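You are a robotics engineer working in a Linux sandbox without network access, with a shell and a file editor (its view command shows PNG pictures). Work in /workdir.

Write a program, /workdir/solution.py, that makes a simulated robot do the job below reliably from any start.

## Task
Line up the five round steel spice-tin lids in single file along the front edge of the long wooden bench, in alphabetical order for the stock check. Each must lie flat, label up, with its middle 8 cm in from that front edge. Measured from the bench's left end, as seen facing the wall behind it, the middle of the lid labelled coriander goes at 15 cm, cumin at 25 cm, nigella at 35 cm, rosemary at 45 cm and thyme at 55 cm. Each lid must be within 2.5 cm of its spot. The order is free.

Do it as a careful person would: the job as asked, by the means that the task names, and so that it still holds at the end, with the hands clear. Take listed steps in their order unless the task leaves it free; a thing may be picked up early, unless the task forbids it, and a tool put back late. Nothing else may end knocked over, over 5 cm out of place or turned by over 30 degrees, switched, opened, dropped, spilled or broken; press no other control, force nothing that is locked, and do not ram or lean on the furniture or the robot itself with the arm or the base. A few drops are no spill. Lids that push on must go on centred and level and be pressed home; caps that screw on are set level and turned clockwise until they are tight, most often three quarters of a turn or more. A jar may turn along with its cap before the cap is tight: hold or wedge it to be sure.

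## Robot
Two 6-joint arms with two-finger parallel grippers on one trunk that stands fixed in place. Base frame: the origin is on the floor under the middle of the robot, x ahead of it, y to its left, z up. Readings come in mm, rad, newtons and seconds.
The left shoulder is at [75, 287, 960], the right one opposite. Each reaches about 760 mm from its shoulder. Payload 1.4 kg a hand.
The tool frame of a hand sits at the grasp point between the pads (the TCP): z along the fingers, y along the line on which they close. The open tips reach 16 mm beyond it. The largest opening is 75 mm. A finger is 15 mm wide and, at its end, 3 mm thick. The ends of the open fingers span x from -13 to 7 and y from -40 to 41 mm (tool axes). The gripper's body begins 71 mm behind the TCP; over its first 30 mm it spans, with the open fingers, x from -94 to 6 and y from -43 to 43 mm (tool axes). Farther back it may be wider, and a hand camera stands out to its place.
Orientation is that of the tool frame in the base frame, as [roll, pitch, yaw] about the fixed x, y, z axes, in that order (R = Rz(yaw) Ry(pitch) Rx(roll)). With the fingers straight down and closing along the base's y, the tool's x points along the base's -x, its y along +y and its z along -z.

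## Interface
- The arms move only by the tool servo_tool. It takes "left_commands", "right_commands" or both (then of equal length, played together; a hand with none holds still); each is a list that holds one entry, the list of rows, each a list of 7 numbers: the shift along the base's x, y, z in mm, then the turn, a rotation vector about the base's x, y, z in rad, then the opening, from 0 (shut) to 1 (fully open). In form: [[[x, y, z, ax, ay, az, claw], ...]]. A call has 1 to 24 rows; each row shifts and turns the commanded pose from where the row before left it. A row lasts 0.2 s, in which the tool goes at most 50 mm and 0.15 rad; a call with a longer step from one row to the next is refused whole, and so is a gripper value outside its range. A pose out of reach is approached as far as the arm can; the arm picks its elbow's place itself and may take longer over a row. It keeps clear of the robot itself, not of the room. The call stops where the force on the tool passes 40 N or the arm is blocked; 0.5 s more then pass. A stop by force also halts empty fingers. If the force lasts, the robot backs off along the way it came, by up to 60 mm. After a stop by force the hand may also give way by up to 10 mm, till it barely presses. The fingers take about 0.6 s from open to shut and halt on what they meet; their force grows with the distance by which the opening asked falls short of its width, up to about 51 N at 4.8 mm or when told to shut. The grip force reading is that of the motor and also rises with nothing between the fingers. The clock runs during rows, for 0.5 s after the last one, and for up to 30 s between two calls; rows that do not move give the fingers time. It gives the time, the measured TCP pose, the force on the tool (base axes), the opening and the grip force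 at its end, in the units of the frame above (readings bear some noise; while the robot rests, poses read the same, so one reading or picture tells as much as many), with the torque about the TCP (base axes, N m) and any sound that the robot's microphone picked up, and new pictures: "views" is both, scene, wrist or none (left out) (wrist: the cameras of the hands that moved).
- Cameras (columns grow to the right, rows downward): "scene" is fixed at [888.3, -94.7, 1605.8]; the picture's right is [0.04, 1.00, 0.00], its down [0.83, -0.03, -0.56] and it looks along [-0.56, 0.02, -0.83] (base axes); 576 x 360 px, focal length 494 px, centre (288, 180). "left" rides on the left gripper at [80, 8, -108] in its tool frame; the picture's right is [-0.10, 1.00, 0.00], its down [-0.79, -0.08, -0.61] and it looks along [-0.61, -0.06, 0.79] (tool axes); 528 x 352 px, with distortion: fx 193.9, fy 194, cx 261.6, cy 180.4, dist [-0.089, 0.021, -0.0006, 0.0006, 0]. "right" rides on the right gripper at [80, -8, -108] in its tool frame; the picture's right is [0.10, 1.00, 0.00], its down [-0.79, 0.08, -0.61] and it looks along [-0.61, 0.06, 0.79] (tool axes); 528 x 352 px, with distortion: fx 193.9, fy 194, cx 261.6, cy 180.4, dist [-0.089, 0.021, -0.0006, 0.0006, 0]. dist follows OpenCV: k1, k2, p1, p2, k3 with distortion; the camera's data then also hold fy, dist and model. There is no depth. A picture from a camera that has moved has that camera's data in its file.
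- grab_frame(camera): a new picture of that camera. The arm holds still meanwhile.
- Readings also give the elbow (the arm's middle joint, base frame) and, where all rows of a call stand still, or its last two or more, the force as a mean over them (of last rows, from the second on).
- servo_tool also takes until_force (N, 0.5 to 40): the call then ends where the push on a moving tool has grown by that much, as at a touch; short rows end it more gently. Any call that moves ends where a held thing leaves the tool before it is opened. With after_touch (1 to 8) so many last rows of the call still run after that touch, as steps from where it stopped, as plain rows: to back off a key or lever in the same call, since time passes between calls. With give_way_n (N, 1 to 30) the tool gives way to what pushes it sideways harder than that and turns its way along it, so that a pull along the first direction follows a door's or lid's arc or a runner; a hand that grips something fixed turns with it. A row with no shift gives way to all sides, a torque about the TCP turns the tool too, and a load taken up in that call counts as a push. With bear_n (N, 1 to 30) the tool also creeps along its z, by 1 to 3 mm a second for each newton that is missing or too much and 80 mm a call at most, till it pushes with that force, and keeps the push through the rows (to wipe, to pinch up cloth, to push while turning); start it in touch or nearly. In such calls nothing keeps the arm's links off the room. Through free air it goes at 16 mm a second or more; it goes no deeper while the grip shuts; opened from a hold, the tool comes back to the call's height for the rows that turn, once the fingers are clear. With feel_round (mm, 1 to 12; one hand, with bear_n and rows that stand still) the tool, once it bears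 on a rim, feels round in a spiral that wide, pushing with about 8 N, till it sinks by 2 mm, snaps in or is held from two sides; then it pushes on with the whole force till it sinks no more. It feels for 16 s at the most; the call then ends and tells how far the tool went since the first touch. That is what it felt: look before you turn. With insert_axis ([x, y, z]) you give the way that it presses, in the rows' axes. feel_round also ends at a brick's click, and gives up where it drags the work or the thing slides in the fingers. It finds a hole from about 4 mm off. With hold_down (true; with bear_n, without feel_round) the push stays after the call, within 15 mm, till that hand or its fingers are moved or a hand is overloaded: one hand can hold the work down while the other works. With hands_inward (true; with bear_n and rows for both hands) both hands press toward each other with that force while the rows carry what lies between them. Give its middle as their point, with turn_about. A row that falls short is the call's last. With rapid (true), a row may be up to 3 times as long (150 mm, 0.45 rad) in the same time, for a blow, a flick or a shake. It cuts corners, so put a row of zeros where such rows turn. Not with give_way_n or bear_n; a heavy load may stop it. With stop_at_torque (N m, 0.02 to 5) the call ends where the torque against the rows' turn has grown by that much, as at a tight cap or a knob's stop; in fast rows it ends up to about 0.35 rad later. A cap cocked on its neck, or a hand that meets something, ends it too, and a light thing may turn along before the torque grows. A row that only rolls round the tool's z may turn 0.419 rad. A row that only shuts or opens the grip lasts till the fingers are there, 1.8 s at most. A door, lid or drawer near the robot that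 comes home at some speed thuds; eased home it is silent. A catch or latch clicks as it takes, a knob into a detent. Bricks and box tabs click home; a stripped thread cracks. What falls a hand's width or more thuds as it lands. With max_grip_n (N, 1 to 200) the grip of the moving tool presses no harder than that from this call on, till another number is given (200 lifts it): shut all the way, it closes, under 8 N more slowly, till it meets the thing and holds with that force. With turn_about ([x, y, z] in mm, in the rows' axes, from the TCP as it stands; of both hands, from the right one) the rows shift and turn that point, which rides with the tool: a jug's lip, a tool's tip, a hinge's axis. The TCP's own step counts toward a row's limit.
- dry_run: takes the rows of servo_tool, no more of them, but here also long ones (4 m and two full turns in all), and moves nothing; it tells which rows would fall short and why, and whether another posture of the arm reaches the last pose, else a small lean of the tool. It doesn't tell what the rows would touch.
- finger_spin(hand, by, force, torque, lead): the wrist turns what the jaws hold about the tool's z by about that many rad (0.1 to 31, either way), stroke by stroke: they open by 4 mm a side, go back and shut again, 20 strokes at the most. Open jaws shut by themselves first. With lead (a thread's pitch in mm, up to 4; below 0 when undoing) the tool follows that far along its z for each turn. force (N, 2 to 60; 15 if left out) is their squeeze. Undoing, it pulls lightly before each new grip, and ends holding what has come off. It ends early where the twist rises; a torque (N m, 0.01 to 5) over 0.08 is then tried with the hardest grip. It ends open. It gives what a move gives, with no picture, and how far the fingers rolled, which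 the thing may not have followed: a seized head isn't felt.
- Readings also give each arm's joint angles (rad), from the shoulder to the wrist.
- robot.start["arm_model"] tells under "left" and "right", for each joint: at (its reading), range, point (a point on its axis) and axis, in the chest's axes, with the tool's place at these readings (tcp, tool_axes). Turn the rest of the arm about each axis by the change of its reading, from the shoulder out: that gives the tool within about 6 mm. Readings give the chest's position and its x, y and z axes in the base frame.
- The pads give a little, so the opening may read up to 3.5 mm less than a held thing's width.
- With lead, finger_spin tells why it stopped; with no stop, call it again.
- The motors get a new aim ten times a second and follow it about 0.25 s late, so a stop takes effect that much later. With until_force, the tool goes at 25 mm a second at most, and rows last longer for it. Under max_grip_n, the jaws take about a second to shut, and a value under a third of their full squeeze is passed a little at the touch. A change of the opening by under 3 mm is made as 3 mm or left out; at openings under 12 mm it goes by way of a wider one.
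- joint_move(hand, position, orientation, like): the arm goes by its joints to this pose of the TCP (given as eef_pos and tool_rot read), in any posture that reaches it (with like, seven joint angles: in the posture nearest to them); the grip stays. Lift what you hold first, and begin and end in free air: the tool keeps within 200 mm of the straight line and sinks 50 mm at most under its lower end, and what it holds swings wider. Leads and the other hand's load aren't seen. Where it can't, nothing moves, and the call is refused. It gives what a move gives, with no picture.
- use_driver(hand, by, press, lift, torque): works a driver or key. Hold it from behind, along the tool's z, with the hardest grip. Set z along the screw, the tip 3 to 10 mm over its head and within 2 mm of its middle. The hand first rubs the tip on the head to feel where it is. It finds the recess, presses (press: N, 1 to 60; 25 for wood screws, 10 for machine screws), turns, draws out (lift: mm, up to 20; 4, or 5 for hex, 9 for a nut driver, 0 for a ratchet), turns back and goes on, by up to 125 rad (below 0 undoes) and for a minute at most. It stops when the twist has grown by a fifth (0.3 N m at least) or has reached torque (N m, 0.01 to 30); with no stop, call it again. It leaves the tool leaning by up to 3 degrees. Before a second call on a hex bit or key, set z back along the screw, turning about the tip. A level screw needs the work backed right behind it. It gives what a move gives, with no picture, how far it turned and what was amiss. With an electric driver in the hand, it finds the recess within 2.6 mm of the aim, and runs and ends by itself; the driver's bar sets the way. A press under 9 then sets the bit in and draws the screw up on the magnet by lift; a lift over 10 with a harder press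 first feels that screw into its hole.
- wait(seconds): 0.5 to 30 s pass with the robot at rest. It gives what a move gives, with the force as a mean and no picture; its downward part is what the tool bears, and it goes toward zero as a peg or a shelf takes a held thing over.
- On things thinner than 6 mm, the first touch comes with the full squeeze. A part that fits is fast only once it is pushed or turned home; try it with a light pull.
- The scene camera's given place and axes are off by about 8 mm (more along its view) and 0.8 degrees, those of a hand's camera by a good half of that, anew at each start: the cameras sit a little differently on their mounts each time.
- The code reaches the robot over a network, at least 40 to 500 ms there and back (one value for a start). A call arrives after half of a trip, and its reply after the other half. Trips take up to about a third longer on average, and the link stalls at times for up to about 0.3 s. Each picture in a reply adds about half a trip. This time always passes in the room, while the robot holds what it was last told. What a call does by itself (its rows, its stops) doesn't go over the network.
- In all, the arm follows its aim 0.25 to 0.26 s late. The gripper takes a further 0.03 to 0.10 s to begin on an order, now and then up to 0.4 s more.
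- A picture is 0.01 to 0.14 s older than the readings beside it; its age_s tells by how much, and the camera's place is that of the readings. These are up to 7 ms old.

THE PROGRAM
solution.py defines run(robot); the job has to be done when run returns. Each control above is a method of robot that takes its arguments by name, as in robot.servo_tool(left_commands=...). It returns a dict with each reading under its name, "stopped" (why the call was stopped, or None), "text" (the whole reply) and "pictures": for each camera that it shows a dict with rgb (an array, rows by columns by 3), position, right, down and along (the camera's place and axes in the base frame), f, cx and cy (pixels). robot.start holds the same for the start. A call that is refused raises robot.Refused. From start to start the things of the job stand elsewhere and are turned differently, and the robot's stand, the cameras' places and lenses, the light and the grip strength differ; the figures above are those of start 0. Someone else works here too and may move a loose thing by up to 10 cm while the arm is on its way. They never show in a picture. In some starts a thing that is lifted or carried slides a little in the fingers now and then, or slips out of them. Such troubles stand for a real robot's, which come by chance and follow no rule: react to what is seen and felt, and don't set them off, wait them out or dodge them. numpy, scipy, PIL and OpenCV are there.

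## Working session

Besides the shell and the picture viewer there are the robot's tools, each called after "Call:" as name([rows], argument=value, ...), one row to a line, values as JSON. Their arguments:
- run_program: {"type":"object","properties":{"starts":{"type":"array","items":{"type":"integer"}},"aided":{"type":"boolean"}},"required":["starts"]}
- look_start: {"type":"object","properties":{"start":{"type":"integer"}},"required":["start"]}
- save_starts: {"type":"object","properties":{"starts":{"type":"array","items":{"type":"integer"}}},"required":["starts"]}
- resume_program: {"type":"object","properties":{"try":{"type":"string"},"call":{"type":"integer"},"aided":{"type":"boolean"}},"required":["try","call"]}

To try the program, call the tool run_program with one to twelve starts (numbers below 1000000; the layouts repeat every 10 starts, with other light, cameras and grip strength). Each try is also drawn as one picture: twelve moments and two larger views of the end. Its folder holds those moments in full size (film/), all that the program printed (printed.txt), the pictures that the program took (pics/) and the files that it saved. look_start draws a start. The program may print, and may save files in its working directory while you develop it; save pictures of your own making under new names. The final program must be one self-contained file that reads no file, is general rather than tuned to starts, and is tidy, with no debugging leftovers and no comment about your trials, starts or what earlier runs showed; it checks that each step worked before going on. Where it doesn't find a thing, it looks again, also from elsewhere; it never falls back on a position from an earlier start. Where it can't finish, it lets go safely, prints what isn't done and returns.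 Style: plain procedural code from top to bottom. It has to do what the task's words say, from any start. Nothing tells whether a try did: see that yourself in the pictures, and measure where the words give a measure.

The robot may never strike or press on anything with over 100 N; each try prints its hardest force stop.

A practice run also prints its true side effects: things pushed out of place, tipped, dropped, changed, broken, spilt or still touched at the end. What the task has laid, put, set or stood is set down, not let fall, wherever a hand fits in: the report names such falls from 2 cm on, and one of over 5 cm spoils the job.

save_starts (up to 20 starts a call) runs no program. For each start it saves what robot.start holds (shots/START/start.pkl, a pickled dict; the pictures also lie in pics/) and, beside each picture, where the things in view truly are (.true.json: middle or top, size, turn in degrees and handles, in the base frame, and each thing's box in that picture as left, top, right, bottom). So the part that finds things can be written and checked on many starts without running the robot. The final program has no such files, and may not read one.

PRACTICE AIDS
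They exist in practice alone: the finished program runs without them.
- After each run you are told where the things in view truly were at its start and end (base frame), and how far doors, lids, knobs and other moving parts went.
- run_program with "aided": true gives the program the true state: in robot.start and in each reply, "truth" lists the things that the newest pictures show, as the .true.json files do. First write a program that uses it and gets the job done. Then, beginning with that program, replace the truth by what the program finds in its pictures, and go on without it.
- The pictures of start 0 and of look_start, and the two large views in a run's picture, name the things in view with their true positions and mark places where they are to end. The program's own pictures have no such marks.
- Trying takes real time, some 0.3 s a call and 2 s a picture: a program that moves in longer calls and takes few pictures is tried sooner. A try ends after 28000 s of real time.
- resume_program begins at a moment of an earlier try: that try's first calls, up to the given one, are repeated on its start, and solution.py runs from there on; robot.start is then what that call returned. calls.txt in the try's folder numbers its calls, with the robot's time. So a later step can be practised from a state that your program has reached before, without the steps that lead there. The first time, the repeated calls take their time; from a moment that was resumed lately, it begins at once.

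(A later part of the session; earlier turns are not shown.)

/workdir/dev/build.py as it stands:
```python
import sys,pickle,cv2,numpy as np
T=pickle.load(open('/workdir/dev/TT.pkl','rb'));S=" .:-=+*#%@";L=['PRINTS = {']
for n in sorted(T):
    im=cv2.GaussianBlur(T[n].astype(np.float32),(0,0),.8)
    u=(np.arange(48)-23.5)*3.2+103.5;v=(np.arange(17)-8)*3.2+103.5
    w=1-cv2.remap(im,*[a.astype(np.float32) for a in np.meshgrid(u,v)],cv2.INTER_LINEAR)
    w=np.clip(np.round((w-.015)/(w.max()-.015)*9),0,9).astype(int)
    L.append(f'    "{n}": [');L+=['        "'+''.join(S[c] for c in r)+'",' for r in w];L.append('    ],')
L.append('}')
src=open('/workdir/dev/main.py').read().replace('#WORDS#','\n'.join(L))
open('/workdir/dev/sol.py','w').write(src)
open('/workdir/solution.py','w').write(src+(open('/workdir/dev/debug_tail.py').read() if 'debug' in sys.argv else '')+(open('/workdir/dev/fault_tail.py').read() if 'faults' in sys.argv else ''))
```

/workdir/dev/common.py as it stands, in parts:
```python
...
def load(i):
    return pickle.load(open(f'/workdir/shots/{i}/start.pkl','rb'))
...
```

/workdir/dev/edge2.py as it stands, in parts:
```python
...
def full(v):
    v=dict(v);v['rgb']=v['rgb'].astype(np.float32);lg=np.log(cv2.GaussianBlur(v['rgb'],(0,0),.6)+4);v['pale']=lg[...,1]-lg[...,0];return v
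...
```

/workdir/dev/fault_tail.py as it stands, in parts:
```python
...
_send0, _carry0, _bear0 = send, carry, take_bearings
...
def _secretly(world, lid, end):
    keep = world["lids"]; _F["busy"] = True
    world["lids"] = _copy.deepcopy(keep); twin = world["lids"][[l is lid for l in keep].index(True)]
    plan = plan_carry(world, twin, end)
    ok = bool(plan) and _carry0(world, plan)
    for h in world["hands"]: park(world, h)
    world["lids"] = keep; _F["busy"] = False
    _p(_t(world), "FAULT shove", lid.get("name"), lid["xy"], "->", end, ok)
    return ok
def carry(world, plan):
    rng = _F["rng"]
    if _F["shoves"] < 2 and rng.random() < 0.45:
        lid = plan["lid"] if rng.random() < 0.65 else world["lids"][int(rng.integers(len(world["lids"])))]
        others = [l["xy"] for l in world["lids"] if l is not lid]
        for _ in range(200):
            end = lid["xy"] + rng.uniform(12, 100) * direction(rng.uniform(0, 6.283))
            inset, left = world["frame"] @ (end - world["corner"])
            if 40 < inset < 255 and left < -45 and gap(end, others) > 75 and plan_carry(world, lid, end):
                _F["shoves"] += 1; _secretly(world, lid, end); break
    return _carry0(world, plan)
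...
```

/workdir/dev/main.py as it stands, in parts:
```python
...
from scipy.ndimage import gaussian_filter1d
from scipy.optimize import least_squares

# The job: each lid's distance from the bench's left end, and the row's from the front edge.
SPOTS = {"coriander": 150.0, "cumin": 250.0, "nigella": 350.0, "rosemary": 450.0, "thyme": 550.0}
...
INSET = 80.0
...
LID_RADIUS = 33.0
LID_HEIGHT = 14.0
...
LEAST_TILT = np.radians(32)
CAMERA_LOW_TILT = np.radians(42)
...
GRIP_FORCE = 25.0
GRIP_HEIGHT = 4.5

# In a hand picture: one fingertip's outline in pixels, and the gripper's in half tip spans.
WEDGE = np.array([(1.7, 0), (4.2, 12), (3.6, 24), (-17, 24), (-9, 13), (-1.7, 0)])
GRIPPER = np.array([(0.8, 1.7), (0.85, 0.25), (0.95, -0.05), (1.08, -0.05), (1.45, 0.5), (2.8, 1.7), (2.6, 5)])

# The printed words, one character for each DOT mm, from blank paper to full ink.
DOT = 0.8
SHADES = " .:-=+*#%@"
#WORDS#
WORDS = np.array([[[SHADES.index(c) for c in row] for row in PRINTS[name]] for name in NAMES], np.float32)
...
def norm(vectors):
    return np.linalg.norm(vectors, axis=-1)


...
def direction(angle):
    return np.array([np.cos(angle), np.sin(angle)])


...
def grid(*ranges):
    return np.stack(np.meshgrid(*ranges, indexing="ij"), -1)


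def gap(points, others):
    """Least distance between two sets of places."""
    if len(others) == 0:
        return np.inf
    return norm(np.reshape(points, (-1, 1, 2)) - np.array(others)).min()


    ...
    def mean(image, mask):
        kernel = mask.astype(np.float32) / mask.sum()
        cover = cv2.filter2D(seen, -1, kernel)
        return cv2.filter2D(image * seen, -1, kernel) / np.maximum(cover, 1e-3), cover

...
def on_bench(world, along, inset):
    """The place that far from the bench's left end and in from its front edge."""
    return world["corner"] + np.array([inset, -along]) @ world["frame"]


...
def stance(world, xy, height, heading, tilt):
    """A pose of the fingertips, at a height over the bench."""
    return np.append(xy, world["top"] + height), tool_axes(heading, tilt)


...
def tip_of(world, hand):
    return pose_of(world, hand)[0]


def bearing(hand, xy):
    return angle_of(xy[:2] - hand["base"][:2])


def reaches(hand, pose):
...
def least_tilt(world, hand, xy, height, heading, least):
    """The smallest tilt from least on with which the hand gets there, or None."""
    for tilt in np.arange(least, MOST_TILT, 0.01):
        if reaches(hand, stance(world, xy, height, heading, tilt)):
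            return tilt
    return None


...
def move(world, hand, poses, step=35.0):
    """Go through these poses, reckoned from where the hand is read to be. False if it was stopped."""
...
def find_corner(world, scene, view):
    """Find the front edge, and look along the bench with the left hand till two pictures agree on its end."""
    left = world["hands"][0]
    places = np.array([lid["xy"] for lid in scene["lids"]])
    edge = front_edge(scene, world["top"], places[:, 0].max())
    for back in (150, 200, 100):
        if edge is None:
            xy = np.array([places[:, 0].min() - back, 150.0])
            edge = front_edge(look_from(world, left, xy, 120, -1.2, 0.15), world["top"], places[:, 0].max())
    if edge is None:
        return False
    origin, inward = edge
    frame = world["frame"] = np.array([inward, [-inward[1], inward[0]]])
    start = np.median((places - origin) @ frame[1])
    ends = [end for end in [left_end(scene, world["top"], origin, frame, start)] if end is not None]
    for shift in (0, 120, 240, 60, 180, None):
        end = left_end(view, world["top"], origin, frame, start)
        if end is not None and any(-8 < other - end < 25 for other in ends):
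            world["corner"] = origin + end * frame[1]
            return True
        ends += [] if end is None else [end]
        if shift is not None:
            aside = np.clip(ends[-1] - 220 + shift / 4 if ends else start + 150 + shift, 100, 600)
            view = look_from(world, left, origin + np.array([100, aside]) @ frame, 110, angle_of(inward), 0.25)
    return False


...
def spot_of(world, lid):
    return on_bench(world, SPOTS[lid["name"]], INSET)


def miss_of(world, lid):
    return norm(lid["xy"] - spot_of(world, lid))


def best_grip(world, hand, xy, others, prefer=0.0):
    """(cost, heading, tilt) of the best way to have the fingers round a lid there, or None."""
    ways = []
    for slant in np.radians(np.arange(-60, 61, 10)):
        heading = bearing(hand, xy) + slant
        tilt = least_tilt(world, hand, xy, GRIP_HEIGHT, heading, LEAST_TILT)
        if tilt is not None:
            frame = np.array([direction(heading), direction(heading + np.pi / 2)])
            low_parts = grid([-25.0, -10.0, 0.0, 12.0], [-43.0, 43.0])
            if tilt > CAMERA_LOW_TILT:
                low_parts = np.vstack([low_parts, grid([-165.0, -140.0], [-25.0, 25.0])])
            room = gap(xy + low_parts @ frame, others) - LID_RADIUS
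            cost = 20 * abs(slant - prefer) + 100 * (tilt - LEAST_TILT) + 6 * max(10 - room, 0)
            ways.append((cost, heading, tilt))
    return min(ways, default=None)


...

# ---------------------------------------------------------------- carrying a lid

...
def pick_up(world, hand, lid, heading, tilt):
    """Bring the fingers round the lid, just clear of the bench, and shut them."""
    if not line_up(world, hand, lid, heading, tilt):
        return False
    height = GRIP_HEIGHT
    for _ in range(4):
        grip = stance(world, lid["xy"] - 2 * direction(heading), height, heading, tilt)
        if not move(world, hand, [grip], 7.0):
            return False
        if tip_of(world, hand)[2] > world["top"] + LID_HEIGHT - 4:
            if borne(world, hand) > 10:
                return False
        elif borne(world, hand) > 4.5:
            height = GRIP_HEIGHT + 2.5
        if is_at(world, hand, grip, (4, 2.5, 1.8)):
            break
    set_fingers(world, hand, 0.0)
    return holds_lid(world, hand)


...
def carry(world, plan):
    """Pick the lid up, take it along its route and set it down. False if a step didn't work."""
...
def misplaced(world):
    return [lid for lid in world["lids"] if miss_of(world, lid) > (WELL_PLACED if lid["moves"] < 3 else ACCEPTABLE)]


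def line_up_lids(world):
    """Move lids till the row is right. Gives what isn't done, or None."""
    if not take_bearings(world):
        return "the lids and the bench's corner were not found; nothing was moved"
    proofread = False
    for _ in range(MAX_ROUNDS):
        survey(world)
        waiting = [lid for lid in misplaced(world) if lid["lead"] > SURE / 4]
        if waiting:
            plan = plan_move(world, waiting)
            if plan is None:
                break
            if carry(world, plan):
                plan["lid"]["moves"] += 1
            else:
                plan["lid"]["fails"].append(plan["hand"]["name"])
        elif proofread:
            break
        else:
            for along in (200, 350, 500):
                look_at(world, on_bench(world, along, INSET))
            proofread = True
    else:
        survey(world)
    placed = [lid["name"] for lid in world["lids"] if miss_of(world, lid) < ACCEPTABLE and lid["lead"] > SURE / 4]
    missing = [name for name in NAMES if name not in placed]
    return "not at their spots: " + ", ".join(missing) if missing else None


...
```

```bash
cd /workdir; cat > dev/endstat.py <<'E'
import sys,glob,re,json,numpy as np
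rows=[]
for run in sys.argv[1:]:
  for d in sorted(glob.glob('/workdir/runs/%s_start*'%run),key=lambda d:int(d.split('start')[-1])):
    s=int(d.split('start')[-1]);t=json.load(open(glob.glob(f'/workdir/shots/{s%10}/**/*scene*.true.json',recursive=True)[0]))
    T={x['name'][:3]:complex(*(x.get('centre') or x['top'])[:2]) for x in t['things']}
    corner=T['lon']+complex(-130,830)
    L=open(d+'/debug.txt').read().splitlines()
    sv=next(l for l in L if 'SURVEY' in l)
    M={m[0]:complex(float(m[1]),float(m[2])) for m in re.findall(r'(\w{3})\((-?\d+),(-?\d+) miss',sv)}
    k=list(M);a=np.array([T[i] for i in k]);b=np.array([M[i] for i in k])
    A=np.vdot(a-a.mean(),b-b.mean())/np.vdot(a-a.mean(),a-a.mean())
    f=lambda z:(z-a.mean())*A+b.mean()
    bl=next(l for l in L if 'BEARINGS' in l);c=[float(v) for v in bl.split('[')[1].split(']')[0].split()];ang=float(bl.split()[-1])
    ends=[l.split()[1] for l in L if 'left_end' in l];last=float(ends[-1])
    e=c[1]-f(corner).imag
    errs=[None if x=='None' else round(float(x)-last+e,1) for x in ends]
    print(s,'scale %.3f'%abs(A),'angle err %.2f'%(ang-np.degrees(np.angle(A))),'x err %.1f'%(c[0]-f(corner).real),'end errs',errs)
E
python3 dev/endstat.py 008 009 010
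```

```text
5 scale 0.986 angle err 0.10 x err -3.1 end errs [np.float64(1.3), np.float64(2.8)]
8 scale 0.997 angle err -0.06 x err -0.2 end errs [np.float64(-1.0), None, np.float64(8.0), np.float64(6.5)]
10 scale 1.000 angle err 0.33 x err -8.5 end errs [np.float64(5.6), None, np.float64(-9.4)]
11 scale 1.000 angle err 0.29 x err -4.1 end errs [np.float64(0.9), np.float64(-0.6)]
12 scale 1.002 angle err 0.19 x err -2.8 end errs [np.float64(-1.7), np.float64(-3.2)]
13 scale 0.993 angle err 0.16 x err -2.4 end errs [None, np.float64(0.2), np.float64(1.7)]
14 scale 0.988 angle err -0.04 x err -1.7 end errs [np.float64(2.7), None, np.float64(7.2)]
15 scale 0.992 angle err -0.05 x err -3.1 end errs [np.float64(-2.9), np.float64(1.6)]
16 scale 0.998 angle err -0.26 x err 1.2 end errs [np.float64(-5.7), None, np.float64(1.8)]
17 scale 1.002 angle err -0.01 x err -5.2 end errs [np.float64(-2.1), np.float64(-2.1)]
18 scale 0.992 angle err -0.19 x err 0.7 end errs [np.float64(-6.4), None, np.float64(8.6), np.float64(10.1)]
19 scale 0.995 angle err 0.16 x err -2.0 end errs [None, None, np.float64(-0.1), np.float64(4.4)]
20 scale 0.998 angle err -0.06 x err -3.9 end errs [np.float64(-4.4), None, np.float64(7.6), np.float64(6.1)]
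21 scale 1.000 angle err -0.17 x err 1.3 end errs [np.float64(-2.6), np.float64(1.9)]
22 scale 1.004 angle err -0.16 x err -7.1 end errs [np.float64(8.8), np.float64(-1.7)]
23 scale 0.990 angle err 0.25 x err -1.9 end errs [np.float64(2.1), np.float64(0.6)]
24 scale 0.998 angle err -0.14 x err -1.7 end errs [np.float64(-3.8), None, np.float64(6.7), np.float64(6.7)]
25 scale 0.996 angle err 0.03 x err -4.1 end errs [np.float64(-0.9), np.float64(-0.9)]
26 scale 1.001 angle err -0.15 x err -0.7 end errs [np.float64(-1.4), np.float64(0.1)]
27 scale 0.984 angle err 0.68 x err -4.8 end errs [np.float64(1.5), np.float64(-1.5)]
28 scale 0.993 angle err 0.02 x err -6.1 end errs [np.float64(-0.9), None, np.float64(6.6)]
29 scale 1.008 angle err -0.01 x err -0.4 end errs [np.float64(-5.3), None, np.float64(17.2), np.float64(6.7)]
30 scale 0.985 angle err 0.11 x err -5.3 end errs [np.float64(1.1), None, np.float64(10.1), np.float64(8.6)]
31 scale 0.991 angle err 0.09 x err -7.1 end errs [np.float64(1.2), np.float64(5.7)]
100 scale 0.992 angle err -0.00 x err -4.0 end errs [np.float64(-3.0), None, np.float64(9.0), np.float64(12.0)]
101 scale 1.001 angle err 0.07 x err -7.0 end errs [np.float64(1.6), np.float64(4.6)]
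102 scale 0.991 angle err -0.00 x err -4.9 end errs [np.float64(0.3), np.float64(1.8)]
103 scale 1.000 angle err 0.15 x err -4.7 end errs [np.float64(0.9), np.float64(-0.6)]
104 scale 0.995 angle err 0.44 x err -2.4 end errs [np.float64(1.7), None, np.float64(6.2)]
105 scale 0.992 angle err -0.11 x err -1.7 end errs [np.float64(-1.7), np.float64(4.3)]
106 scale 1.000 angle err 0.09 x err 0.2 end errs [np.float64(1.3), None, np.float64(2.8)]
107 scale 0.997 angle err -0.12 x err -0.0 end errs [np.float64(1.0), np.float64(1.0)]
108 scale 0.988 angle err -0.09 x err -2.5 end errs [np.float64(-1.8), None, None, np.float64(34.2), np.float64(10.2)]
109 scale 1.002 angle err 0.19 x err -6.5 end errs [np.float64(1.0), None, np.float64(4.0)]
```

```bash
cd /workdir; python3 - <<'E'
p='/workdir/dev/main.py';s=open(p).read()
a=s.index('def best_grip(');b=s.index('# ---------------------------------------------------------------- carrying a lid')
s=s[:a]+'''def places_of_others(world, lid):
    return [other["xy"] for other in world["lids"] if other is not lid]


def best_grip(world, hand, xy, others, prefer=0.0):
    """(cost, heading, tilt) of the best way to have the fingers round a lid there, or None."""
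    ways = []
    for slant in np.radians(np.arange(-60, 61, 10)):
        heading = bearing(hand, xy) + slant
        tilt = least_tilt(world, hand, xy, GRIP_HEIGHT, heading, LEAST_TILT)
        if tilt is not None:
            frame = np.array([direction(heading), direction(heading + np.pi / 2)])
            low_parts = grid([-25.0, -10.0, 0.0, 12.0], [-43.0, 43.0])
            if tilt > CAMERA_LOW_TILT:
                low_parts = np.vstack([low_parts, grid([-165.0, -140.0], [-25.0, 25.0])])
            room = gap(xy + low_parts @ frame, others) - LID_RADIUS
            lean = 100 * (tilt - LEAST_TILT) + 500 * max(tilt - CAMERA_LOW_TILT, 0)
            ways.append((20 * abs(slant - prefer) + lean + 6 * max(10 - room, 0), heading, tilt))
    return min(ways, default=None)


def best_route(world, hand, start, end, others, tilt):
    """(cost, waypoints, height) of a way for the held lid: low and round the others, at worst over them."""
    vias = [on_bench(world, along, inset) for along in range(75, 800, 25) for inset in range(60, 200, 20)]
    nodes = np.array([start, end] + [via for via in vias if gap(via, others) > PASSING + 1
                                     and reaches(hand, stance(world, via, LOW_CARRY, bearing(hand, via), tilt))])
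    legs = nodes[None] - nodes[:, None]
    room = np.full(legs.shape[:2], np.inf)
    for other in others:
        part = np.clip(np.sum((other - nodes[:, None]) * legs, -1) / (norm(legs) ** 2 + 1e-9), 0, 1)
        room = np.minimum(room, norm(nodes[:, None] + part[..., None] * legs - other))
    clear = room > np.minimum(np.minimum.outer(room.diagonal(), room.diagonal()) - 1, PASSING)
    weights = np.where(clear, 1 + 0.1 * norm(legs) + np.maximum(PASSING + 12 - room, 0), np.inf)
    costs, following = dijkstra(weights, indices=1, return_predecessors=True)
    if np.isinf(costs[0]):
        return OVERHEAD_COST, [end], HIGH_CARRY
    route = [following[0]]
    while route[-1] != 1:
        route.append(following[route[-1]])
    return costs[0] - 0.1 * norm(end - start), nodes[route], LOW_CARRY


def plan_carry(world, start, end, others, fails):
    """The best way for either hand to carry a lid from start to end; its cost is endless if there is none."""
    plans = [{"cost": np.inf}]
    for hand in world["hands"] if gap(end, others) > TOO_CLOSE else []:
        pick = best_grip(world, hand, start, others, (0.0, 0.0, 0.35, -0.35)[len(fails) % 4])
        put = pick and best_grip(world, hand, end, others)
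        if put:
            tilt = max(pick[2], put[2])
            cost, route, height = best_route(world, hand, start, end, others, tilt)
            cost += pick[0] + put[0] + 0.01 * norm(start - hand["base"][:2]) + 20 * fails.count(hand["name"])
            plans.append({"cost": cost, "hand": hand, "tilt": tilt, "headings": (pick[1], put[1]),
                          "route": route, "height": height})
    return min(plans, key=lambda plan: plan["cost"])


def plan_relays(world, lid, waiting):
    """Ways to put the lid down at a spare place, which frees another's spot or suits the other hand."""
    spot, others = spot_of(world, lid), places_of_others(world, lid)
    wanted = [spot_of(world, other) for other in waiting if other is not lid]
    barred = gap(spot, others) <= TOO_CLOSE
    if barred and gap(lid["xy"], wanted) > TOO_CLOSE:
        return []
    plans = []
    for along, inset in itertools.product(range(150, 700, 100), (INSET, INSET + 95)):
        spare = on_bench(world, along, inset)
        if gap(spare, others + wanted + [spot, lid["xy"]]) > PASSING + 10:
            plan = plan_carry(world, lid["xy"], spare, others, lid["fails"])
            onward = plan_carry(world, spare, spot, [] if barred else others, [])
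            plans.append(dict(plan, lid=lid, cost=plan["cost"] + RELAY_COST + onward["cost"]))
    return plans


def plan_move(world, waiting):
    """The easiest next move, straight to a lid's spot or by way of a spare place. None if there is none."""
    plans = [dict(plan_carry(world, lid["xy"], spot_of(world, lid), places_of_others(world, lid), lid["fails"]), lid=lid)
             for lid in waiting]
    if all(plan["cost"] > RELAY_COST for plan in plans):
        plans += [plan for lid in waiting for plan in plan_relays(world, lid, waiting)]
    return min((plan for plan in plans if plan["cost"] < np.inf), key=lambda plan: plan["cost"], default=None)


'''+s[b:]
s=s.replace('''GRIP_HEIGHT = 4.5
''','''GRIP_HEIGHT = 4.5

# Carrying: the fingertips' heights, the least distances between lids' middles, and what awkward moves cost.
LOW_CARRY = 19.0
HIGH_CARRY = 36.0
TOO_CLOSE = 74.0
PASSING = 76.0
RELAY_COST = 30.0
OVERHEAD_COST = 250.0
''')
s=s.replace('''from scipy.optimize import least_squares
''','''from scipy.optimize import least_squares
from scipy.sparse.csgraph import dijkstra
''')
s=s.replace('''            if carry(world, plan):
                plan["lid"]["moves"] += 1
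            else:
                plan["lid"]["fails"].append(plan["hand"]["name"])
''','''            lid = plan["lid"]
            if carry(world, plan):
                lid.update(moves=lid["moves"] + 1, fails=[])
            else:
                lid["fails"].append(plan["hand"]["name"])
''')
s=s.replace('''        if end is not None and any(-8 < other - end < 25 for other in ends):
            world["corner"] = origin + end * frame[1]
            return True
        ends += [] if end is None else [end]
''','''        if end is not None:
            for other in ends:
                if abs(other - end) < 18:
                    world["corner"] = origin + (other + end) / 2 * frame[1]
                    return True
            ends.append(end)
''')
open(p,'w').write(s)
f=open('/workdir/dev/fault_tail.py').read()
f=f.replace('''    plan = plan_carry(world, twin, end)
    ok = bool(plan) and _carry0(world, plan)''','''    plan = dict(plan_carry(world, twin["xy"], end, places_of_others(world, twin), []), lid=twin)
    ok = plan["cost"] < np.inf and _carry0(world, plan)''')
f=f.replace('and plan_carry(world, lid, end):','and plan_carry(world, lid["xy"], end, others, [])["cost"] < 60:')
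open('/workdir/dev/fault_tail.py','w').write(f)
E
python3 dev/build.py debug faults
cat > dev/plansim.py <<'E'
import sys,json,glob,time; sys.path.insert(0,'/workdir/dev')
from sol import *
np.set_printoptions(precision=0,suppress=True,linewidth=200)
def mk(s):
    t=json.load(open(glob.glob(f'/workdir/shots/{s}/**/*scene*.true.json',recursive=True)[0]))
    hands=[{"name":n,"base":np.array([60,y,960.]),"errors":[],"drift":np.zeros((2,3)),"twist":np.eye(3)} for n,y in(("left",300),("right",-300))]
    top=[x for x in t['things'] if 'bench' in x['name']][0]['top']
    return {"hands":hands,"top":820.,"corner":np.array(top[:2])+[-130,830],"frame":np.eye(2),"lids":[{"name":x['name'].split()[0],"xy":np.array(x['centre'][:2]),"moves":0,"fails":[]} for x in t['things'] if 'lid' in x['name']]}
def sim(args):
    s,seed=args;w=mk(s);rng=np.random.default_rng(seed);out=[];shoves=[int(rng.integers(5)),int(rng.integers(6))] if seed else [];worst=0;flag=''
    for r in range(20):
        for _ in range(shoves.count(r)):
            lid=w['lids'][rng.integers(5)]
            for _ in range(200):
                e=lid['xy']+rng.uniform(30,100)*direction(rng.uniform(0,6.283));i,l=e-w['corner']
                if 35<i<270 and l<-35 and gap(e,places_of_others(w,lid))>68: lid['xy']=e;out.append('[%s>%d,%d]'%(lid['name'][:3],*e));break
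        wait=misplaced(w)
        if not wait:break
        t=time.time();p=plan_move(w,wait);worst=max(worst,time.time()-t)
        if p is None: flag+=' STUCK';break
        p['lid']['xy']=np.array(p['route'][-1])+rng.normal(0,2,2);p['lid']['moves']+=1
        relay=miss_of(w,p['lid'])>20
        out.append('%s%s%s(%d,%d°,%d)'%(p['lid']['name'][:3],p['hand']['name'][0].upper(),'~'*relay,p['cost'],np.degrees(p['tilt']),len(p['route'])))
        if p['height']>20: flag+=' OVER'
        if relay: flag+=' relay'
        if p['tilt']>np.radians(44): flag+=' TILT'
    else: flag+=' LOOP'
    return s,seed,' '.join(out),'%.1fs'%worst,flag
if __name__=='__main__':
    from multiprocessing import Pool
    with Pool() as P:
        for r in P.map(sim,[(s,0) for s in range(10)]): print(*r)
        R=P.map(sim,[(s%10,s) for s in range(1,401)])
    import collections;print(collections.Counter(r[-1] for r in R))
    for r in [r for r in R if r[-1].strip(' relay')][:25]: print(*r)
E
nproc; time python3 dev/plansim.py
```

```text
2multiprocessing.pool.RemoteTraceback: 
"""
Traceback (most recent call last):
  File "/workdir/dev/plansim.py", line 23, in sim
    out.append('%s%s%s(%d,%d°,%d)'%(p['lid']['name'][:3],p['hand']['name'][0].upper(),'~'*relay,p['cost'],np.degrees(p['tilt']),len(p['route'])))
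                                                                                      ~~~^~~~~~
TypeError: can't multiply sequence by non-int of type 'numpy.bool'
"""

The above exception was the direct cause of the following exception:

Traceback (most recent call last):
  File "/workdir/dev/plansim.py", line 32, in <module>
    for r in P.map(sim,[(s,0) for s in range(10)]): print(*r)
             ~~~~~^^^^^^^^^^^^^^^^^^^^^^^^^^^^^^^^
TypeError: can't multiply sequence by non-int of type 'numpy.bool'

real	0m1.243s
user	0m1.581s
sys	0m0.125s
```

```bash
cd /workdir; sed -i "s/relay=miss_of(w,p\['lid'\])>20/relay=bool(miss_of(w,p['lid'])>20)/" dev/plansim.py; time OMP_NUM_THREADS=1 python3 dev/plansim.py
```

```text
0 0 cumL(6,32°,1) nigR(7,32°,2) thyR(5,32°,1) corL(12,32°,3) rosR(6,32°,1) 0.2s 
1 0 thyR(6,32°,1) nigR(6,32°,1) corL(6,32°,1) cumL(6,32°,1) rosR(23,41°,1) 0.2s 
2 0 corL(6,32°,1) thyR(6,32°,1) nigR(6,32°,1) cumL(8,32°,2) rosL(14,35°,2) 0.2s 
3 0 corL(5,32°,1) thyR(6,32°,1) nigL(6,32°,1) cumL(7,32°,2) rosL(8,32°,2) 0.2s 
4 0 cumL(6,32°,1) nigR(7,32°,2) thyR(5,32°,1) rosR(8,32°,2) corL(11,32°,3) 0.2s 
5 0 corL(5,32°,1) nigL(6,32°,1) thyR(6,32°,1) cumL(8,32°,2) rosL(8,32°,2) 0.1s 
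6 0 thyR(6,32°,1) nigR(6,32°,1) corL(6,32°,1) cumL(6,32°,1) rosR(19,38°,1) 0.2s 
7 0 corL(5,32°,1) nigL(6,32°,1) thyR(6,32°,1) rosL(8,32°,2) cumL(9,32°,2) 0.2s 
8 0 cumR(6,32°,1) nigR(7,32°,2) thyR(5,32°,1) corL(22,37°,3) rosR(7,32°,1) 0.2s 
9 0 cumL(6,32°,1) nigR(7,32°,2) thyR(5,32°,1) corL(11,32°,3) rosR(6,32°,1) 0.2s 
Counter({'': 394, ' TILT': 5, ' relay': 1})
1 11 [ros>663,19] [nig>510,-157] nigR(5,32°,1) thyR(6,32°,1) corL(6,32°,1) cumL(6,32°,1) rosL(64,45°,1) 0.5s  TILT
2 42 [ros>658,-11] corL(6,32°,1) thyR(6,32°,1) cumL(8,32°,2) nigR(16,32°,1) [nig>544,55] nigL(6,32°,1) rosR(52,44°,1) 0.6s  TILT
2 212 [ros>654,7] corL(6,32°,1) thyR(6,32°,1) cumL(8,32°,2) [cum>564,130] cumL(6,32°,1) nigR(17,32°,1) rosL(55,44°,1) 0.6s  TILT
6 386 thyR(6,32°,1) [cum>528,136] [ros>665,27] cumL(5,32°,1) nigR(6,32°,1) corL(11,32°,2) rosL(53,44°,2) 0.6s  TILT
2 392 corL(6,32°,1) [ros>662,0] thyR(6,32°,1) cumL(8,32°,2) nigR(10,32°,1) [cor>527,227] corL(5,32°,1) rosR(76,46°,1) 0.7s  TILT
real	2m15.544s
user	4m25.134s
sys	0m0.440s
```

```bash
cd /workdir; grep -A22 '^457.1 PLAN' runs/010_start102/debug.txt | cut -c1-200; grep -n '45[01]\.[0-9] s' runs/010_start102/calls.txt | cut -c1-300; grep -A16 "PLAN ('rosemary', 'right', 2[34]" runs/009_start21/debug.txt | cut -c1-160
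```

```text
457.1 PLAN ('coriander', 'right', 109, array([46.3,  4.7, 51.9]), array([475. , 228.8]), 36.0)
462.7    move r 4 [ 437.8 -268.9   62. ] err [1.8 1.2 4.2] F [0.1, -0.3, 3.0] w 75.0 
462.7   view r links 3 shift [-4.  -0.8 -3.9] twist [ 0.6  1.7 -2.9] tipcam [ -0.9 -11.8 141.8] cor(480,-266|0.43 0.95 0.91) thy(477,-170|0.34 0.92 0.82) ros(474,-69|0.24 0.81 0.77)
465.9    move r 1 [ 453.7 -268.5   25. ] err [-0.5  1.1 -1.5] F [-0.2, 0.3, 2.5] w 75.0 
466.9    move r 1 [ 453.7 -268.5   25. ] err [-0.9 -0.4 -2.3] F [-1.1, 0.4, 0.7] w 75.0 
466.9   view r links 2 shift [-4.6  0.3 -3.7] twist [ 0.6  2.1 -2.9] tipcam [ -0.9 -11.8 141.8] ros(477,-170|0.18 0.82 0.82) cor(480,-267|0.24 0.83 0.81)
469.6    move r 1 [ 478.  -266.9    4.5] err [-4.5  0.6 -2.2] F [-6.2, 0.6, 2.7] w 75.0 
470.6    move r 1 [ 478.  -266.9    4.5] err [-0.  -0.6 -1. ] F [-4.3, -0.4, 1.5] w 75.0 
472.4    fingers 0.0 65.6 21.2 tip [ 478.5 -267.5    3.4] 
474.2    move r 1 [ 478.5 -267.5   36. ] err [-0.7  0.6 -6.3] F [-2.9, -0.3, -3.7] w 65.6 
475.2    move r 1 [ 478.5 -267.5   36. ] err [ 0.7 -0.2  1. ] F [0.6, 0.0, -2.6] w 65.6 
482.3    move r 1 [474.1 227.6  36. ] err [-1.8 -6.1  8.6] F [-9.2, -10.7, -1.0] w 65.6 
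483.5    move r 1 [474.1 227.6  36. ] err [ 2.  -0.3  2.8] F [-5.6, -7.3, -1.8] w 65.6 
485.7    move r 1 [474.1 227.6   1.9] err [4.9 0.7 6.2] F [4.2, 4.3, 2.2] w 65.6 
486.9    move r 1 [474.1 227.6   1.9] err [4.7 0.3 6.3] F [4.7, 7.3, 2.6] w 65.6 
488.3    fingers 1.0 75.0 0.1 tip [474.7 230.3   6.3] 
488.3 CARRY coriander True
495.4    move r 8 [ 234.3 -479.3  150. ] err [ -2.2  -6.2 -15.9] F [-1.4, 2.4, -1.8] w 75.0 
495.4   scene ros(474,-71|0.37 0.92 0.90) cum(475,128|0.38 0.89 0.88) cor(478,230|0.37 0.88 0.85) thy(477,-170|0.37 0.87 0.82) nig(476,23|0.38 0.87 0.83)
495.4 SURVEY cor(478,230 miss 4 lead 8.9) thy(477,-170 miss 3 lead 16.5) ros(474,-71 miss 1 lead 8.9) cum(475,128 miss 1 lead 12.6) nig(476,23 miss 6 lead 18.2)
501.3    move l 4 [446.2 187.2  75. ] err [-3.9  1.7  2. ] F [-5.3, 1.6, -1.9] w 75.0 
501.3   view l links 4 shift [-3.6  0.7  1. ] twist [-0.5  1.1 -2.8] tipcam [ -2.8 -20.6 136.3] nig(475,23|0.45 0.94 0.89) cor(478,230|0.82 0.98 0.94) cum(476,127|0.65 0.96 0.90) ros(474,-69|0.33 0.89
505.1    move l 1 [449.8  45.2  75. ] err [ 3.2 -0.2  1.7] F [-5.6, 4.2, -1.4] w 75.0 
214:214 451.4 s servo_tool
175.8 PLAN ('rosemary', 'right', 24, array([41.7, 26.5, 28.4]), array([561.9, -40.8, 481.6, -71.7]), 19.0)
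183.2    move r 5 [604.6 -28.6  62. ] err [-3.   1.4  3.2] F [-7.6, -2.8, -1.1] w 75.0 
183.2   view r links 1 shift [ 0.3 -4.  -2.6] twist [ 0.2 -0.3 -1.8] tipcam [  0.2 -19.9 138.3] ros(642,-10|0.49 0.98 0.94)
185.6    move r 1 [618.8 -21.4  25. ] err [-0.5 -1.3 -0.3] F [-10.3, -3.7, -0.4] w 75.0 
186.7    move r 1 [618.8 -21.4  25. ] err [ 0.7 -1.2  0.8] F [-7.7, -3.8, -1.1] w 75.0 
187.7    move r 1 [618.8 -21.4  25. ] err [ 2.  -0.5  1.6] F [-5.4, -2.9, 0.3] w 75.0 
187.7   view r links 1 shift [ 0.1 -5.4 -2.3] twist [ 0.3  0.2 -1.8] tipcam [  0.2 -19.9 138.2] ros(642,-10|0.40 0.98 0.94)
189.4    move r 1 [618.8 -21.3  25. ] err [ 2.1 -0.8  2.2] F [1.0, 0.4, 1.4] w 75.0 
190.4    move r 1 [618.8 -21.3  25. ] err [-2.4 -0.5 -6.3] F [-5.3, -2.9, -0.5] w 75.0 
191.4    move r 1 [618.8 -21.3  25. ] err [-2.4 -0.5 -5. ] F [2.5, 0.5, -0.7] w 75.0 
192.7    move r 1 [618.8 -21.3  25. ] err [ 0.7  0.8 -1.2] F [10.5, 5.0, -0.9] w 75.0 
192.7   view r links 1 shift [ 1.3 -7.3 -3.6] twist [ 0.4  0.  -1.8] tipcam [  0.2 -19.9 138.2] ros(642,-9|0.37 0.97 0.93)
195.2    move r 1 [640.2 -10.3   4.5] err [ 3.1 -1.4 11.3] F [-6.7, -3.8, -0.2] w 75.0 
196.5    move r 1 [640.2 -10.3   4.5] err [1.7 0.2 4.6] F [-1.6, -1.2, 0.9] w 75.0 
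197.5    move r 1 [640.2 -10.3   4.5] err [-0.2  0.3 -3.2] F [-2.3, -1.8, -1.2] w 75.0 
198.5    move r 1 [640.2 -10.3   4.5] err [-0.1  0.4 -3.2] F [3.3, 0.5, 1.4] w 75.0 
200.1    fingers 0.0 67.2 21.1 tip [639.7 -10.1   1.5] 
```

```bash
cd /workdir; python3 - <<'E'
import glob,re,numpy as np
first=[];last=[];n=[];sd=[];lo=[];w=[]
for d in glob.glob('runs/00[89]_start*')+glob.glob('runs/010_start*'):
    L=open(d+'/debug.txt').read().splitlines()
    for i,l in enumerate(L):
        if 'fingers 0.0' in l:
            j=i-1;ms=[]
            while ' move ' in L[j]: ms.append(L[j]);j-=1
            ms=ms[::-1]
            z=[float(re.findall(r'\[(.*?)\]',m)[0].split()[2])+float(re.findall(r'\[(.*?)\]',m)[1].split()[2]) for m in ms]
            first.append(z[0]);last.append(z[-1]);n.append(len(z));lo.append(min(z));w.append(float(l.split()[3]))
        if 'fingers 1.0' in l and 'CARRY' in L[i+1] and 'True' in L[i+1]:
            sd.append(float(re.findall(r'\[(.*?)\]',l)[0].split()[2]))
q=[0,2,10,25,50,75,90,98,100]
np.set_printoptions(precision=1,suppress=True)
print(len(first));print('first z',np.percentile(first,q));print('last z',np.percentile(last,q));print('lowest',np.percentile(lo,q));print('moves',np.bincount(n));print('release z',np.percentile(sd,q));print('width',np.percentile(w,q))
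E
```

```text
226
first z [ 2.1  2.2  3.2  3.9  5.   6.3  8.8 18.3 20.3]
last z [1.3 2.9 3.4 3.9 4.6 5.3 5.9 6.2 6.3]
lowest [1.3 2.2 3.  3.7 4.5 5.3 5.9 6.2 6.3]
moves [  0 134  75  13   4]
release z [-0.5  1.1  2.3  3.2  3.9  5.5  6.8  9.6 10.8]
width [65.5 65.5 65.7 65.9 66.8 67.6 67.8 68.  68.1]
```

```bash
cd /workdir; python3 - <<'E'
p='/workdir/dev/main.py';s=open(p).read()
old=s[s.index('    height = GRIP_HEIGHT\n    for _ in range(4):'):s.index('        if tip_of(world, hand)[2] > world["top"] + LID_HEIGHT - 4:')]
new='''    height = GRIP_HEIGHT
    for margin in (2.0, 0.0, 0.0, 0.0, 0.0):
        grip = stance(world, lid["xy"] - 2 * direction(heading), height, heading, tilt)
        if not move(world, hand, [(grip[0] + [0, 0, margin], grip[1])], 5.5):
            return False
'''
s=s.replace(old,new)
s=s.replace('GRIP_HEIGHT = 4.5','GRIP_HEIGHT = 5.0')
open(p,'w').write(s)
E
python3 dev/build.py debug faults; grep -n -A22 '^def pick_up' solution.py
```

```text
963:def pick_up(world, hand, lid, heading, tilt):
964-    """Bring the fingers round the lid, just clear of the bench, and shut them."""
965-    if not line_up(world, hand, lid, heading, tilt):
966-        return False
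967-    height = GRIP_HEIGHT
968-    for margin in (2.0, 0.0, 0.0, 0.0, 0.0):
969-        grip = stance(world, lid["xy"] - 2 * direction(heading), height, heading, tilt)
970-        if not move(world, hand, [(grip[0] + [0, 0, margin], grip[1])], 5.5):
971-            return False
972-        if tip_of(world, hand)[2] > world["top"] + LID_HEIGHT - 4:
973-            if borne(world, hand) > 10:
974-                return False
975-        elif borne(world, hand) > 4.5:
976-            height = GRIP_HEIGHT + 2.5
977-        if is_at(world, hand, grip, (4, 2.5, 1.8)):
978-            break
979-    set_fingers(world, hand, 0.0)
980-    return holds_lid(world, hand)
981-
982-
983-def set_down(world, hand, pose):
984-    """Lower the held lid until it is at the pose's height or the bench bears it, and let go."""
985-    for _ in range(5):
```

Call:
run_program(starts=[110,111,112,113,114,115,116,117,118,119,104,107], aided=true)

```text
start 110: the program ran to its end; ended at 340 s after 156 calls; force stops 0; side effects: none; picture: runs/011_start110/film.png
truly, at the start (base frame, mm): coriander tin lid middle [530.0, -57.0, 827.0], turned 180.0 degrees; long bench top [480.0, -450.0, 820.0], turned 180.0 degrees; cumin tin lid middle [570.0, 53.0, 827.0], turned 180.0 degrees; nigella tin lid middle [530.0, -227.0, 827.0], turned 180.0 degrees; rosemary tin lid middle [590.0, -142.0, 827.0], turned 180.0 degrees; thyme tin lid middle [540.0, -347.0, 827.0], turned 180.0 degrees
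truly, at the end (base frame, mm): coriander tin lid middle [427.0, 234.0, 827.0], turned -155.0 degrees; long bench top [480.0, -450.0, 820.0], turned 180.0 degrees; cumin tin lid middle [428.0, 132.0, 827.0], turned -179.0 degrees; nigella tin lid middle [432.0, 42.0, 827.0], turned -146.0 degrees; rosemary tin lid middle [430.0, -63.0, 827.0], turned -165.0 degrees; thyme tin lid middle [432.0, -164.0, 827.0], turned -155.0 degrees
Done: all five lids lie at their spots.

start 111: the program ran to its end; ended at 438 s after 168 calls; force stops 0; side effects: none; picture: runs/011_start111/film.png
truly, at the start (base frame, mm): coriander tin lid middle [580.0, 79.0, 827.0], turned 180.0 degrees; long bench top [530.0, -450.0, 820.0], turned -180.0 degrees; cumin tin lid middle [620.0, 189.0, 827.0], turned 180.0 degrees; nigella tin lid middle [580.0, -91.0, 827.0], turned 180.0 degrees; rosemary tin lid middle [640.0, -6.0, 827.0], turned 180.0 degrees; thyme tin lid middle [590.0, -211.0, 827.0], turned 180.0 degrees
truly, at the end (base frame, mm): coriander tin lid middle [485.0, 230.0, 827.0], turned 163.0 degrees; long bench top [530.0, -450.0, 820.0], turned -180.0 degrees; cumin tin lid middle [480.0, 131.0, 827.0], turned 159.0 degrees; nigella tin lid middle [481.0, 27.0, 827.0], turned -163.0 degrees; rosemary tin lid middle [481.0, -70.0, 827.0], turned 166.0 degrees; thyme tin lid middle [478.0, -172.0, 827.0], turned -173.0 degrees
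Done: all five lids lie at their spots.

start 112: the program ran to its end; ended at 407 s after 189 calls; force stops 0; side effects: none; picture: runs/011_start112/film.png
truly, at the start (base frame, mm): coriander tin lid middle [580.0, 155.0, 827.0], turned 180.0 degrees; long bench top [530.0, -450.0, 820.0], turned 180.0 degrees; cumin tin lid middle [620.0, 265.0, 827.0], turned 180.0 degrees; nigella tin lid middle [580.0, -15.0, 827.0], turned 180.0 degrees; rosemary tin lid middle [640.0, 70.0, 827.0], turned 180.0 degrees; thyme tin lid middle [590.0, -135.0, 827.0], turned 180.0 degrees
truly, at the end (base frame, mm): coriander tin lid middle [484.0, 227.0, 827.0], turned -173.0 degrees; long bench top [530.0, -450.0, 820.0], turned 180.0 degrees; cumin tin lid middle [478.0, 131.0, 827.0], turned 162.0 degrees; nigella tin lid middle [478.0, 27.0, 827.0], turned 159.0 degrees; rosemary tin lid middle [480.0, -74.0, 827.0], turned -170.0 degrees; thyme tin lid middle [478.0, -172.0, 827.0], turned -180.0 degrees
Done: all five lids lie at their spots.

start 113: the program ran to its end; ended at 536 s after 243 calls; force stops 0; side effects: none; picture: runs/011_start113/film.png
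truly, at the start (base frame, mm): coriander tin lid middle [530.0, 193.0, 827.0], turned 180.0 degrees; long bench top [480.0, -400.0, 820.0], turned 180.0 degrees; cumin tin lid middle [570.0, 303.0, 827.0], turned 180.0 degrees; nigella tin lid middle [530.0, 23.0, 827.0], turned 180.0 degrees; rosemary tin lid middle [590.0, 108.0, 827.0], turned 180.0 degrees; thyme tin lid middle [540.0, -97.0, 827.0], turned 180.0 degrees
truly, at the end (base frame, mm): coriander tin lid middle [433.0, 279.0, 827.0], turned -170.0 degrees; long bench top [480.0, -400.0, 820.0], turned 180.0 degrees; cumin tin lid middle [430.0, 179.0, 827.0], turned 161.0 degrees; nigella tin lid middle [429.0, 80.0, 827.0], turned -180.0 degrees; rosemary tin lid middle [425.0, -18.0, 827.0], turned 158.0 degrees; thyme tin lid middle [430.0, -120.0, 827.0], turned -175.0 degrees
Done: all five lids lie at their spots.

start 114: the program ran to its end; ended at 363 s after 163 calls; force stops 0; side effects: none; picture: runs/011_start114/film.png
truly, at the start (base frame, mm): coriander tin lid middle [530.0, -15.0, 827.0], turned 180.0 degrees; long bench top [480.0, -450.0, 820.0], turned 180.0 degrees; cumin tin lid middle [570.0, 95.0, 827.0], turned 180.0 degrees; nigella tin lid middle [530.0, -185.0, 827.0], turned 180.0 degrees; rosemary tin lid middle [590.0, -100.0, 827.0], turned 180.0 degrees; thyme tin lid middle [540.0, -305.0, 827.0], turned 180.0 degrees
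truly, at the end (base frame, mm): coriander tin lid middle [430.0, 233.0, 827.0], turned -156.0 degrees; long bench top [480.0, -450.0, 820.0], turned 180.0 degrees; cumin tin lid middle [431.0, 133.0, 827.0], turned 177.0 degrees; nigella tin lid middle [433.0, 34.0, 827.0], turned -153.0 degrees; rosemary tin lid middle [429.0, -65.0, 827.0], turned -174.0 degrees; thyme tin lid middle [436.0, -167.0, 827.0], turned -159.0 degrees
Done: all five lids lie at their spots.

start 115: the program ran to its end; ended at 348 s after 170 calls; force stops 0; side effects: none; picture: runs/011_start115/film.png
truly, at the start (base frame, mm): coriander tin lid middle [530.0, 237.0, 827.0], turned 180.0 degrees; long bench top [480.0, -400.0, 820.0], turned 180.0 degrees; cumin tin lid middle [570.0, 347.0, 827.0], turned 180.0 degrees; nigella tin lid middle [530.0, 67.0, 827.0], turned 180.0 degrees; rosemary tin lid middle [590.0, 152.0, 827.0], turned 180.0 degrees; thyme tin lid middle [540.0, -53.0, 827.0], turned 180.0 degrees
truly, at the end (base frame, mm): coriander tin lid middle [431.0, 278.0, 827.0], turned -174.0 degrees; long bench top [480.0, -400.0, 820.0], turned 180.0 degrees; cumin tin lid middle [431.0, 174.0, 827.0], turned 155.0 degrees; nigella tin lid middle [426.0, 78.0, 827.0], turned 168.0 degrees; rosemary tin lid middle [428.0, -27.0, 827.0], turned 164.0 degrees; thyme tin lid middle [429.0, -123.0, 827.0], turned 179.0 degrees
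Done: all five lids lie at their spots.

start 116: the program ran to its end; ended at 328 s after 153 calls; force stops 0; side effects: none; picture: runs/011_start116/film.png
truly, at the start (base frame, mm): coriander tin lid middle [580.0, 55.0, 827.0], turned 180.0 degrees; long bench top [530.0, -450.0, 820.0], turned 180.0 degrees; cumin tin lid middle [620.0, 165.0, 827.0], turned 180.0 degrees; nigella tin lid middle [580.0, -115.0, 827.0], turned 180.0 degrees; rosemary tin lid middle [640.0, -30.0, 827.0], turned 180.0 degrees; thyme tin lid middle [590.0, -235.0, 827.0], turned 180.0 degrees
truly, at the end (base frame, mm): coriander tin lid middle [480.0, 233.0, 827.0], turned -165.0 degrees; long bench top [530.0, -450.0, 820.0], turned 180.0 degrees; cumin tin lid middle [481.0, 133.0, 827.0], turned 178.0 degrees; nigella tin lid middle [479.0, 30.0, 827.0], turned -158.0 degrees; rosemary tin lid middle [477.0, -72.0, 827.0], turned -169.0 degrees; thyme tin lid middle [482.0, -174.0, 827.0], turned 177.0 degrees
Done: all five lids lie at their spots.

start 117: the program ran to its end; ended at 606 s after 247 calls; force stops 0; side effects: none; picture: runs/011_start117/film.png
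truly, at the start (base frame, mm): coriander tin lid middle [530.0, 270.0, 827.0], turned 180.0 degrees; long bench top [480.0, -400.0, 820.0], turned 180.0 degrees; cumin tin lid middle [570.0, 380.0, 827.0], turned 180.0 degrees; nigella tin lid middle [530.0, 100.0, 827.0], turned 180.0 degrees; rosemary tin lid middle [590.0, 185.0, 827.0], turned 180.0 degrees; thyme tin lid middle [540.0, -20.0, 827.0], turned 180.0 degrees
truly, at the end (base frame, mm): coriander tin lid middle [431.0, 280.0, 827.0], turned -178.0 degrees; long bench top [480.0, -400.0, 820.0], turned 180.0 degrees; cumin tin lid middle [428.0, 181.0, 827.0], turned 155.0 degrees; nigella tin lid middle [430.0, 81.0, 827.0], turned 172.0 degrees; rosemary tin lid middle [430.0, -20.0, 827.0], turned 151.0 degrees; thyme tin lid middle [428.0, -118.0, 827.0], turned 175.0 degrees
Done: all five lids lie at their spots.

start 118: the program ran to its end; ended at 354 s after 164 calls; force stops 0; side effects: none; picture: runs/011_start118/film.png
truly, at the start (base frame, mm): coriander tin lid middle [530.0, -125.0, 827.0], turned 180.0 degrees; long bench top [480.0, -500.0, 820.0], turned 180.0 degrees; cumin tin lid middle [570.0, -15.0, 827.0], turned 180.0 degrees; nigella tin lid middle [530.0, -295.0, 827.0], turned 180.0 degrees; rosemary tin lid middle [590.0, -210.0, 827.0], turned 180.0 degrees; thyme tin lid middle [540.0, -415.0, 827.0], turned 180.0 degrees
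truly, at the end (base frame, mm): coriander tin lid middle [433.0, 186.0, 827.0], turned -151.0 degrees; long bench top [480.0, -500.0, 820.0], turned 180.0 degrees; cumin tin lid middle [437.0, 87.0, 827.0], turned -163.0 degrees; nigella tin lid middle [437.0, -15.0, 827.0], turned -143.0 degrees; rosemary tin lid middle [433.0, -115.0, 827.0], turned -164.0 degrees; thyme tin lid middle [433.0, -217.0, 827.0], turned -154.0 degrees
Done: all five lids lie at their spots.

start 119: the program ran to its end; ended at 506 s after 241 calls; force stops 0; side effects: none; picture: runs/011_start119/film.png
truly, at the start (base frame, mm): coriander tin lid middle [530.0, -7.0, 827.0], turned 180.0 degrees; long bench top [480.0, -400.0, 820.0], turned 180.0 degrees; cumin tin lid middle [570.0, 103.0, 827.0], turned 180.0 degrees; nigella tin lid middle [530.0, -177.0, 827.0], turned 180.0 degrees; rosemary tin lid middle [590.0, -92.0, 827.0], turned 180.0 degrees; thyme tin lid middle [540.0, -297.0, 827.0], turned 180.0 degrees
truly, at the end (base frame, mm): coriander tin lid middle [427.0, 280.0, 827.0], turned -150.0 degrees; long bench top [480.0, -400.0, 820.0], turned 180.0 degrees; cumin tin lid middle [430.0, 183.0, 827.0], turned -177.0 degrees; nigella tin lid middle [426.0, 84.0, 827.0], turned -153.0 degrees; rosemary tin lid middle [424.0, -18.0, 827.0], turned -162.0 degrees; thyme tin lid middle [426.0, -118.0, 827.0], turned -154.0 degrees
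Done: all five lids lie at their spots.

start 104: the program ran to its end; ended at 317 s after 144 calls; force stops 0; side effects: none; picture: runs/011_start104/film.png
truly, at the start (base frame, mm): coriander tin lid middle [530.0, -15.0, 827.0], turned 180.0 degrees; long bench top [480.0, -450.0, 820.0], turned 180.0 degrees; cumin tin lid middle [570.0, 95.0, 827.0], turned 180.0 degrees; nigella tin lid middle [530.0, -185.0, 827.0], turned 180.0 degrees; rosemary tin lid middle [590.0, -100.0, 827.0], turned 180.0 degrees; thyme tin lid middle [540.0, -305.0, 827.0], turned 180.0 degrees
truly, at the end (base frame, mm): coriander tin lid middle [429.0, 233.0, 827.0], turned -157.0 degrees; long bench top [480.0, -450.0, 820.0], turned 180.0 degrees; cumin tin lid middle [432.0, 133.0, 827.0], turned 177.0 degrees; nigella tin lid middle [436.0, 33.0, 827.0], turned -152.0 degrees; rosemary tin lid middle [434.0, -68.0, 827.0], turned -167.0 degrees; thyme tin lid middle [433.0, -172.0, 827.0], turned -159.0 degrees
Done: all five lids lie at their spots.

start 107: the program ran to its end; ended at 366 s after 176 calls; force stops 0; side effects: none; picture: runs/011_start107/film.png
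truly, at the start (base frame, mm): coriander tin lid middle [530.0, 270.0, 827.0], turned 180.0 degrees; long bench top [480.0, -400.0, 820.0], turned 180.0 degrees; cumin tin lid middle [570.0, 380.0, 827.0], turned 180.0 degrees; nigella tin lid middle [530.0, 100.0, 827.0], turned 180.0 degrees; rosemary tin lid middle [590.0, 185.0, 827.0], turned 180.0 degrees; thyme tin lid middle [540.0, -20.0, 827.0], turned 180.0 degrees
truly, at the end (base frame, mm): coriander tin lid middle [431.0, 280.0, 827.0], turned -179.0 degrees; long bench top [480.0, -400.0, 820.0], turned 180.0 degrees; cumin tin lid middle [429.0, 178.0, 827.0], turned 156.0 degrees; nigella tin lid middle [430.0, 80.0, 827.0], turned 173.0 degrees; rosemary tin lid middle [432.0, -21.0, 827.0], turned 152.0 degrees; thyme tin lid middle [428.0, -120.0, 827.0], turned 176.0 degrees
Done: all five lids lie at their spots.
```

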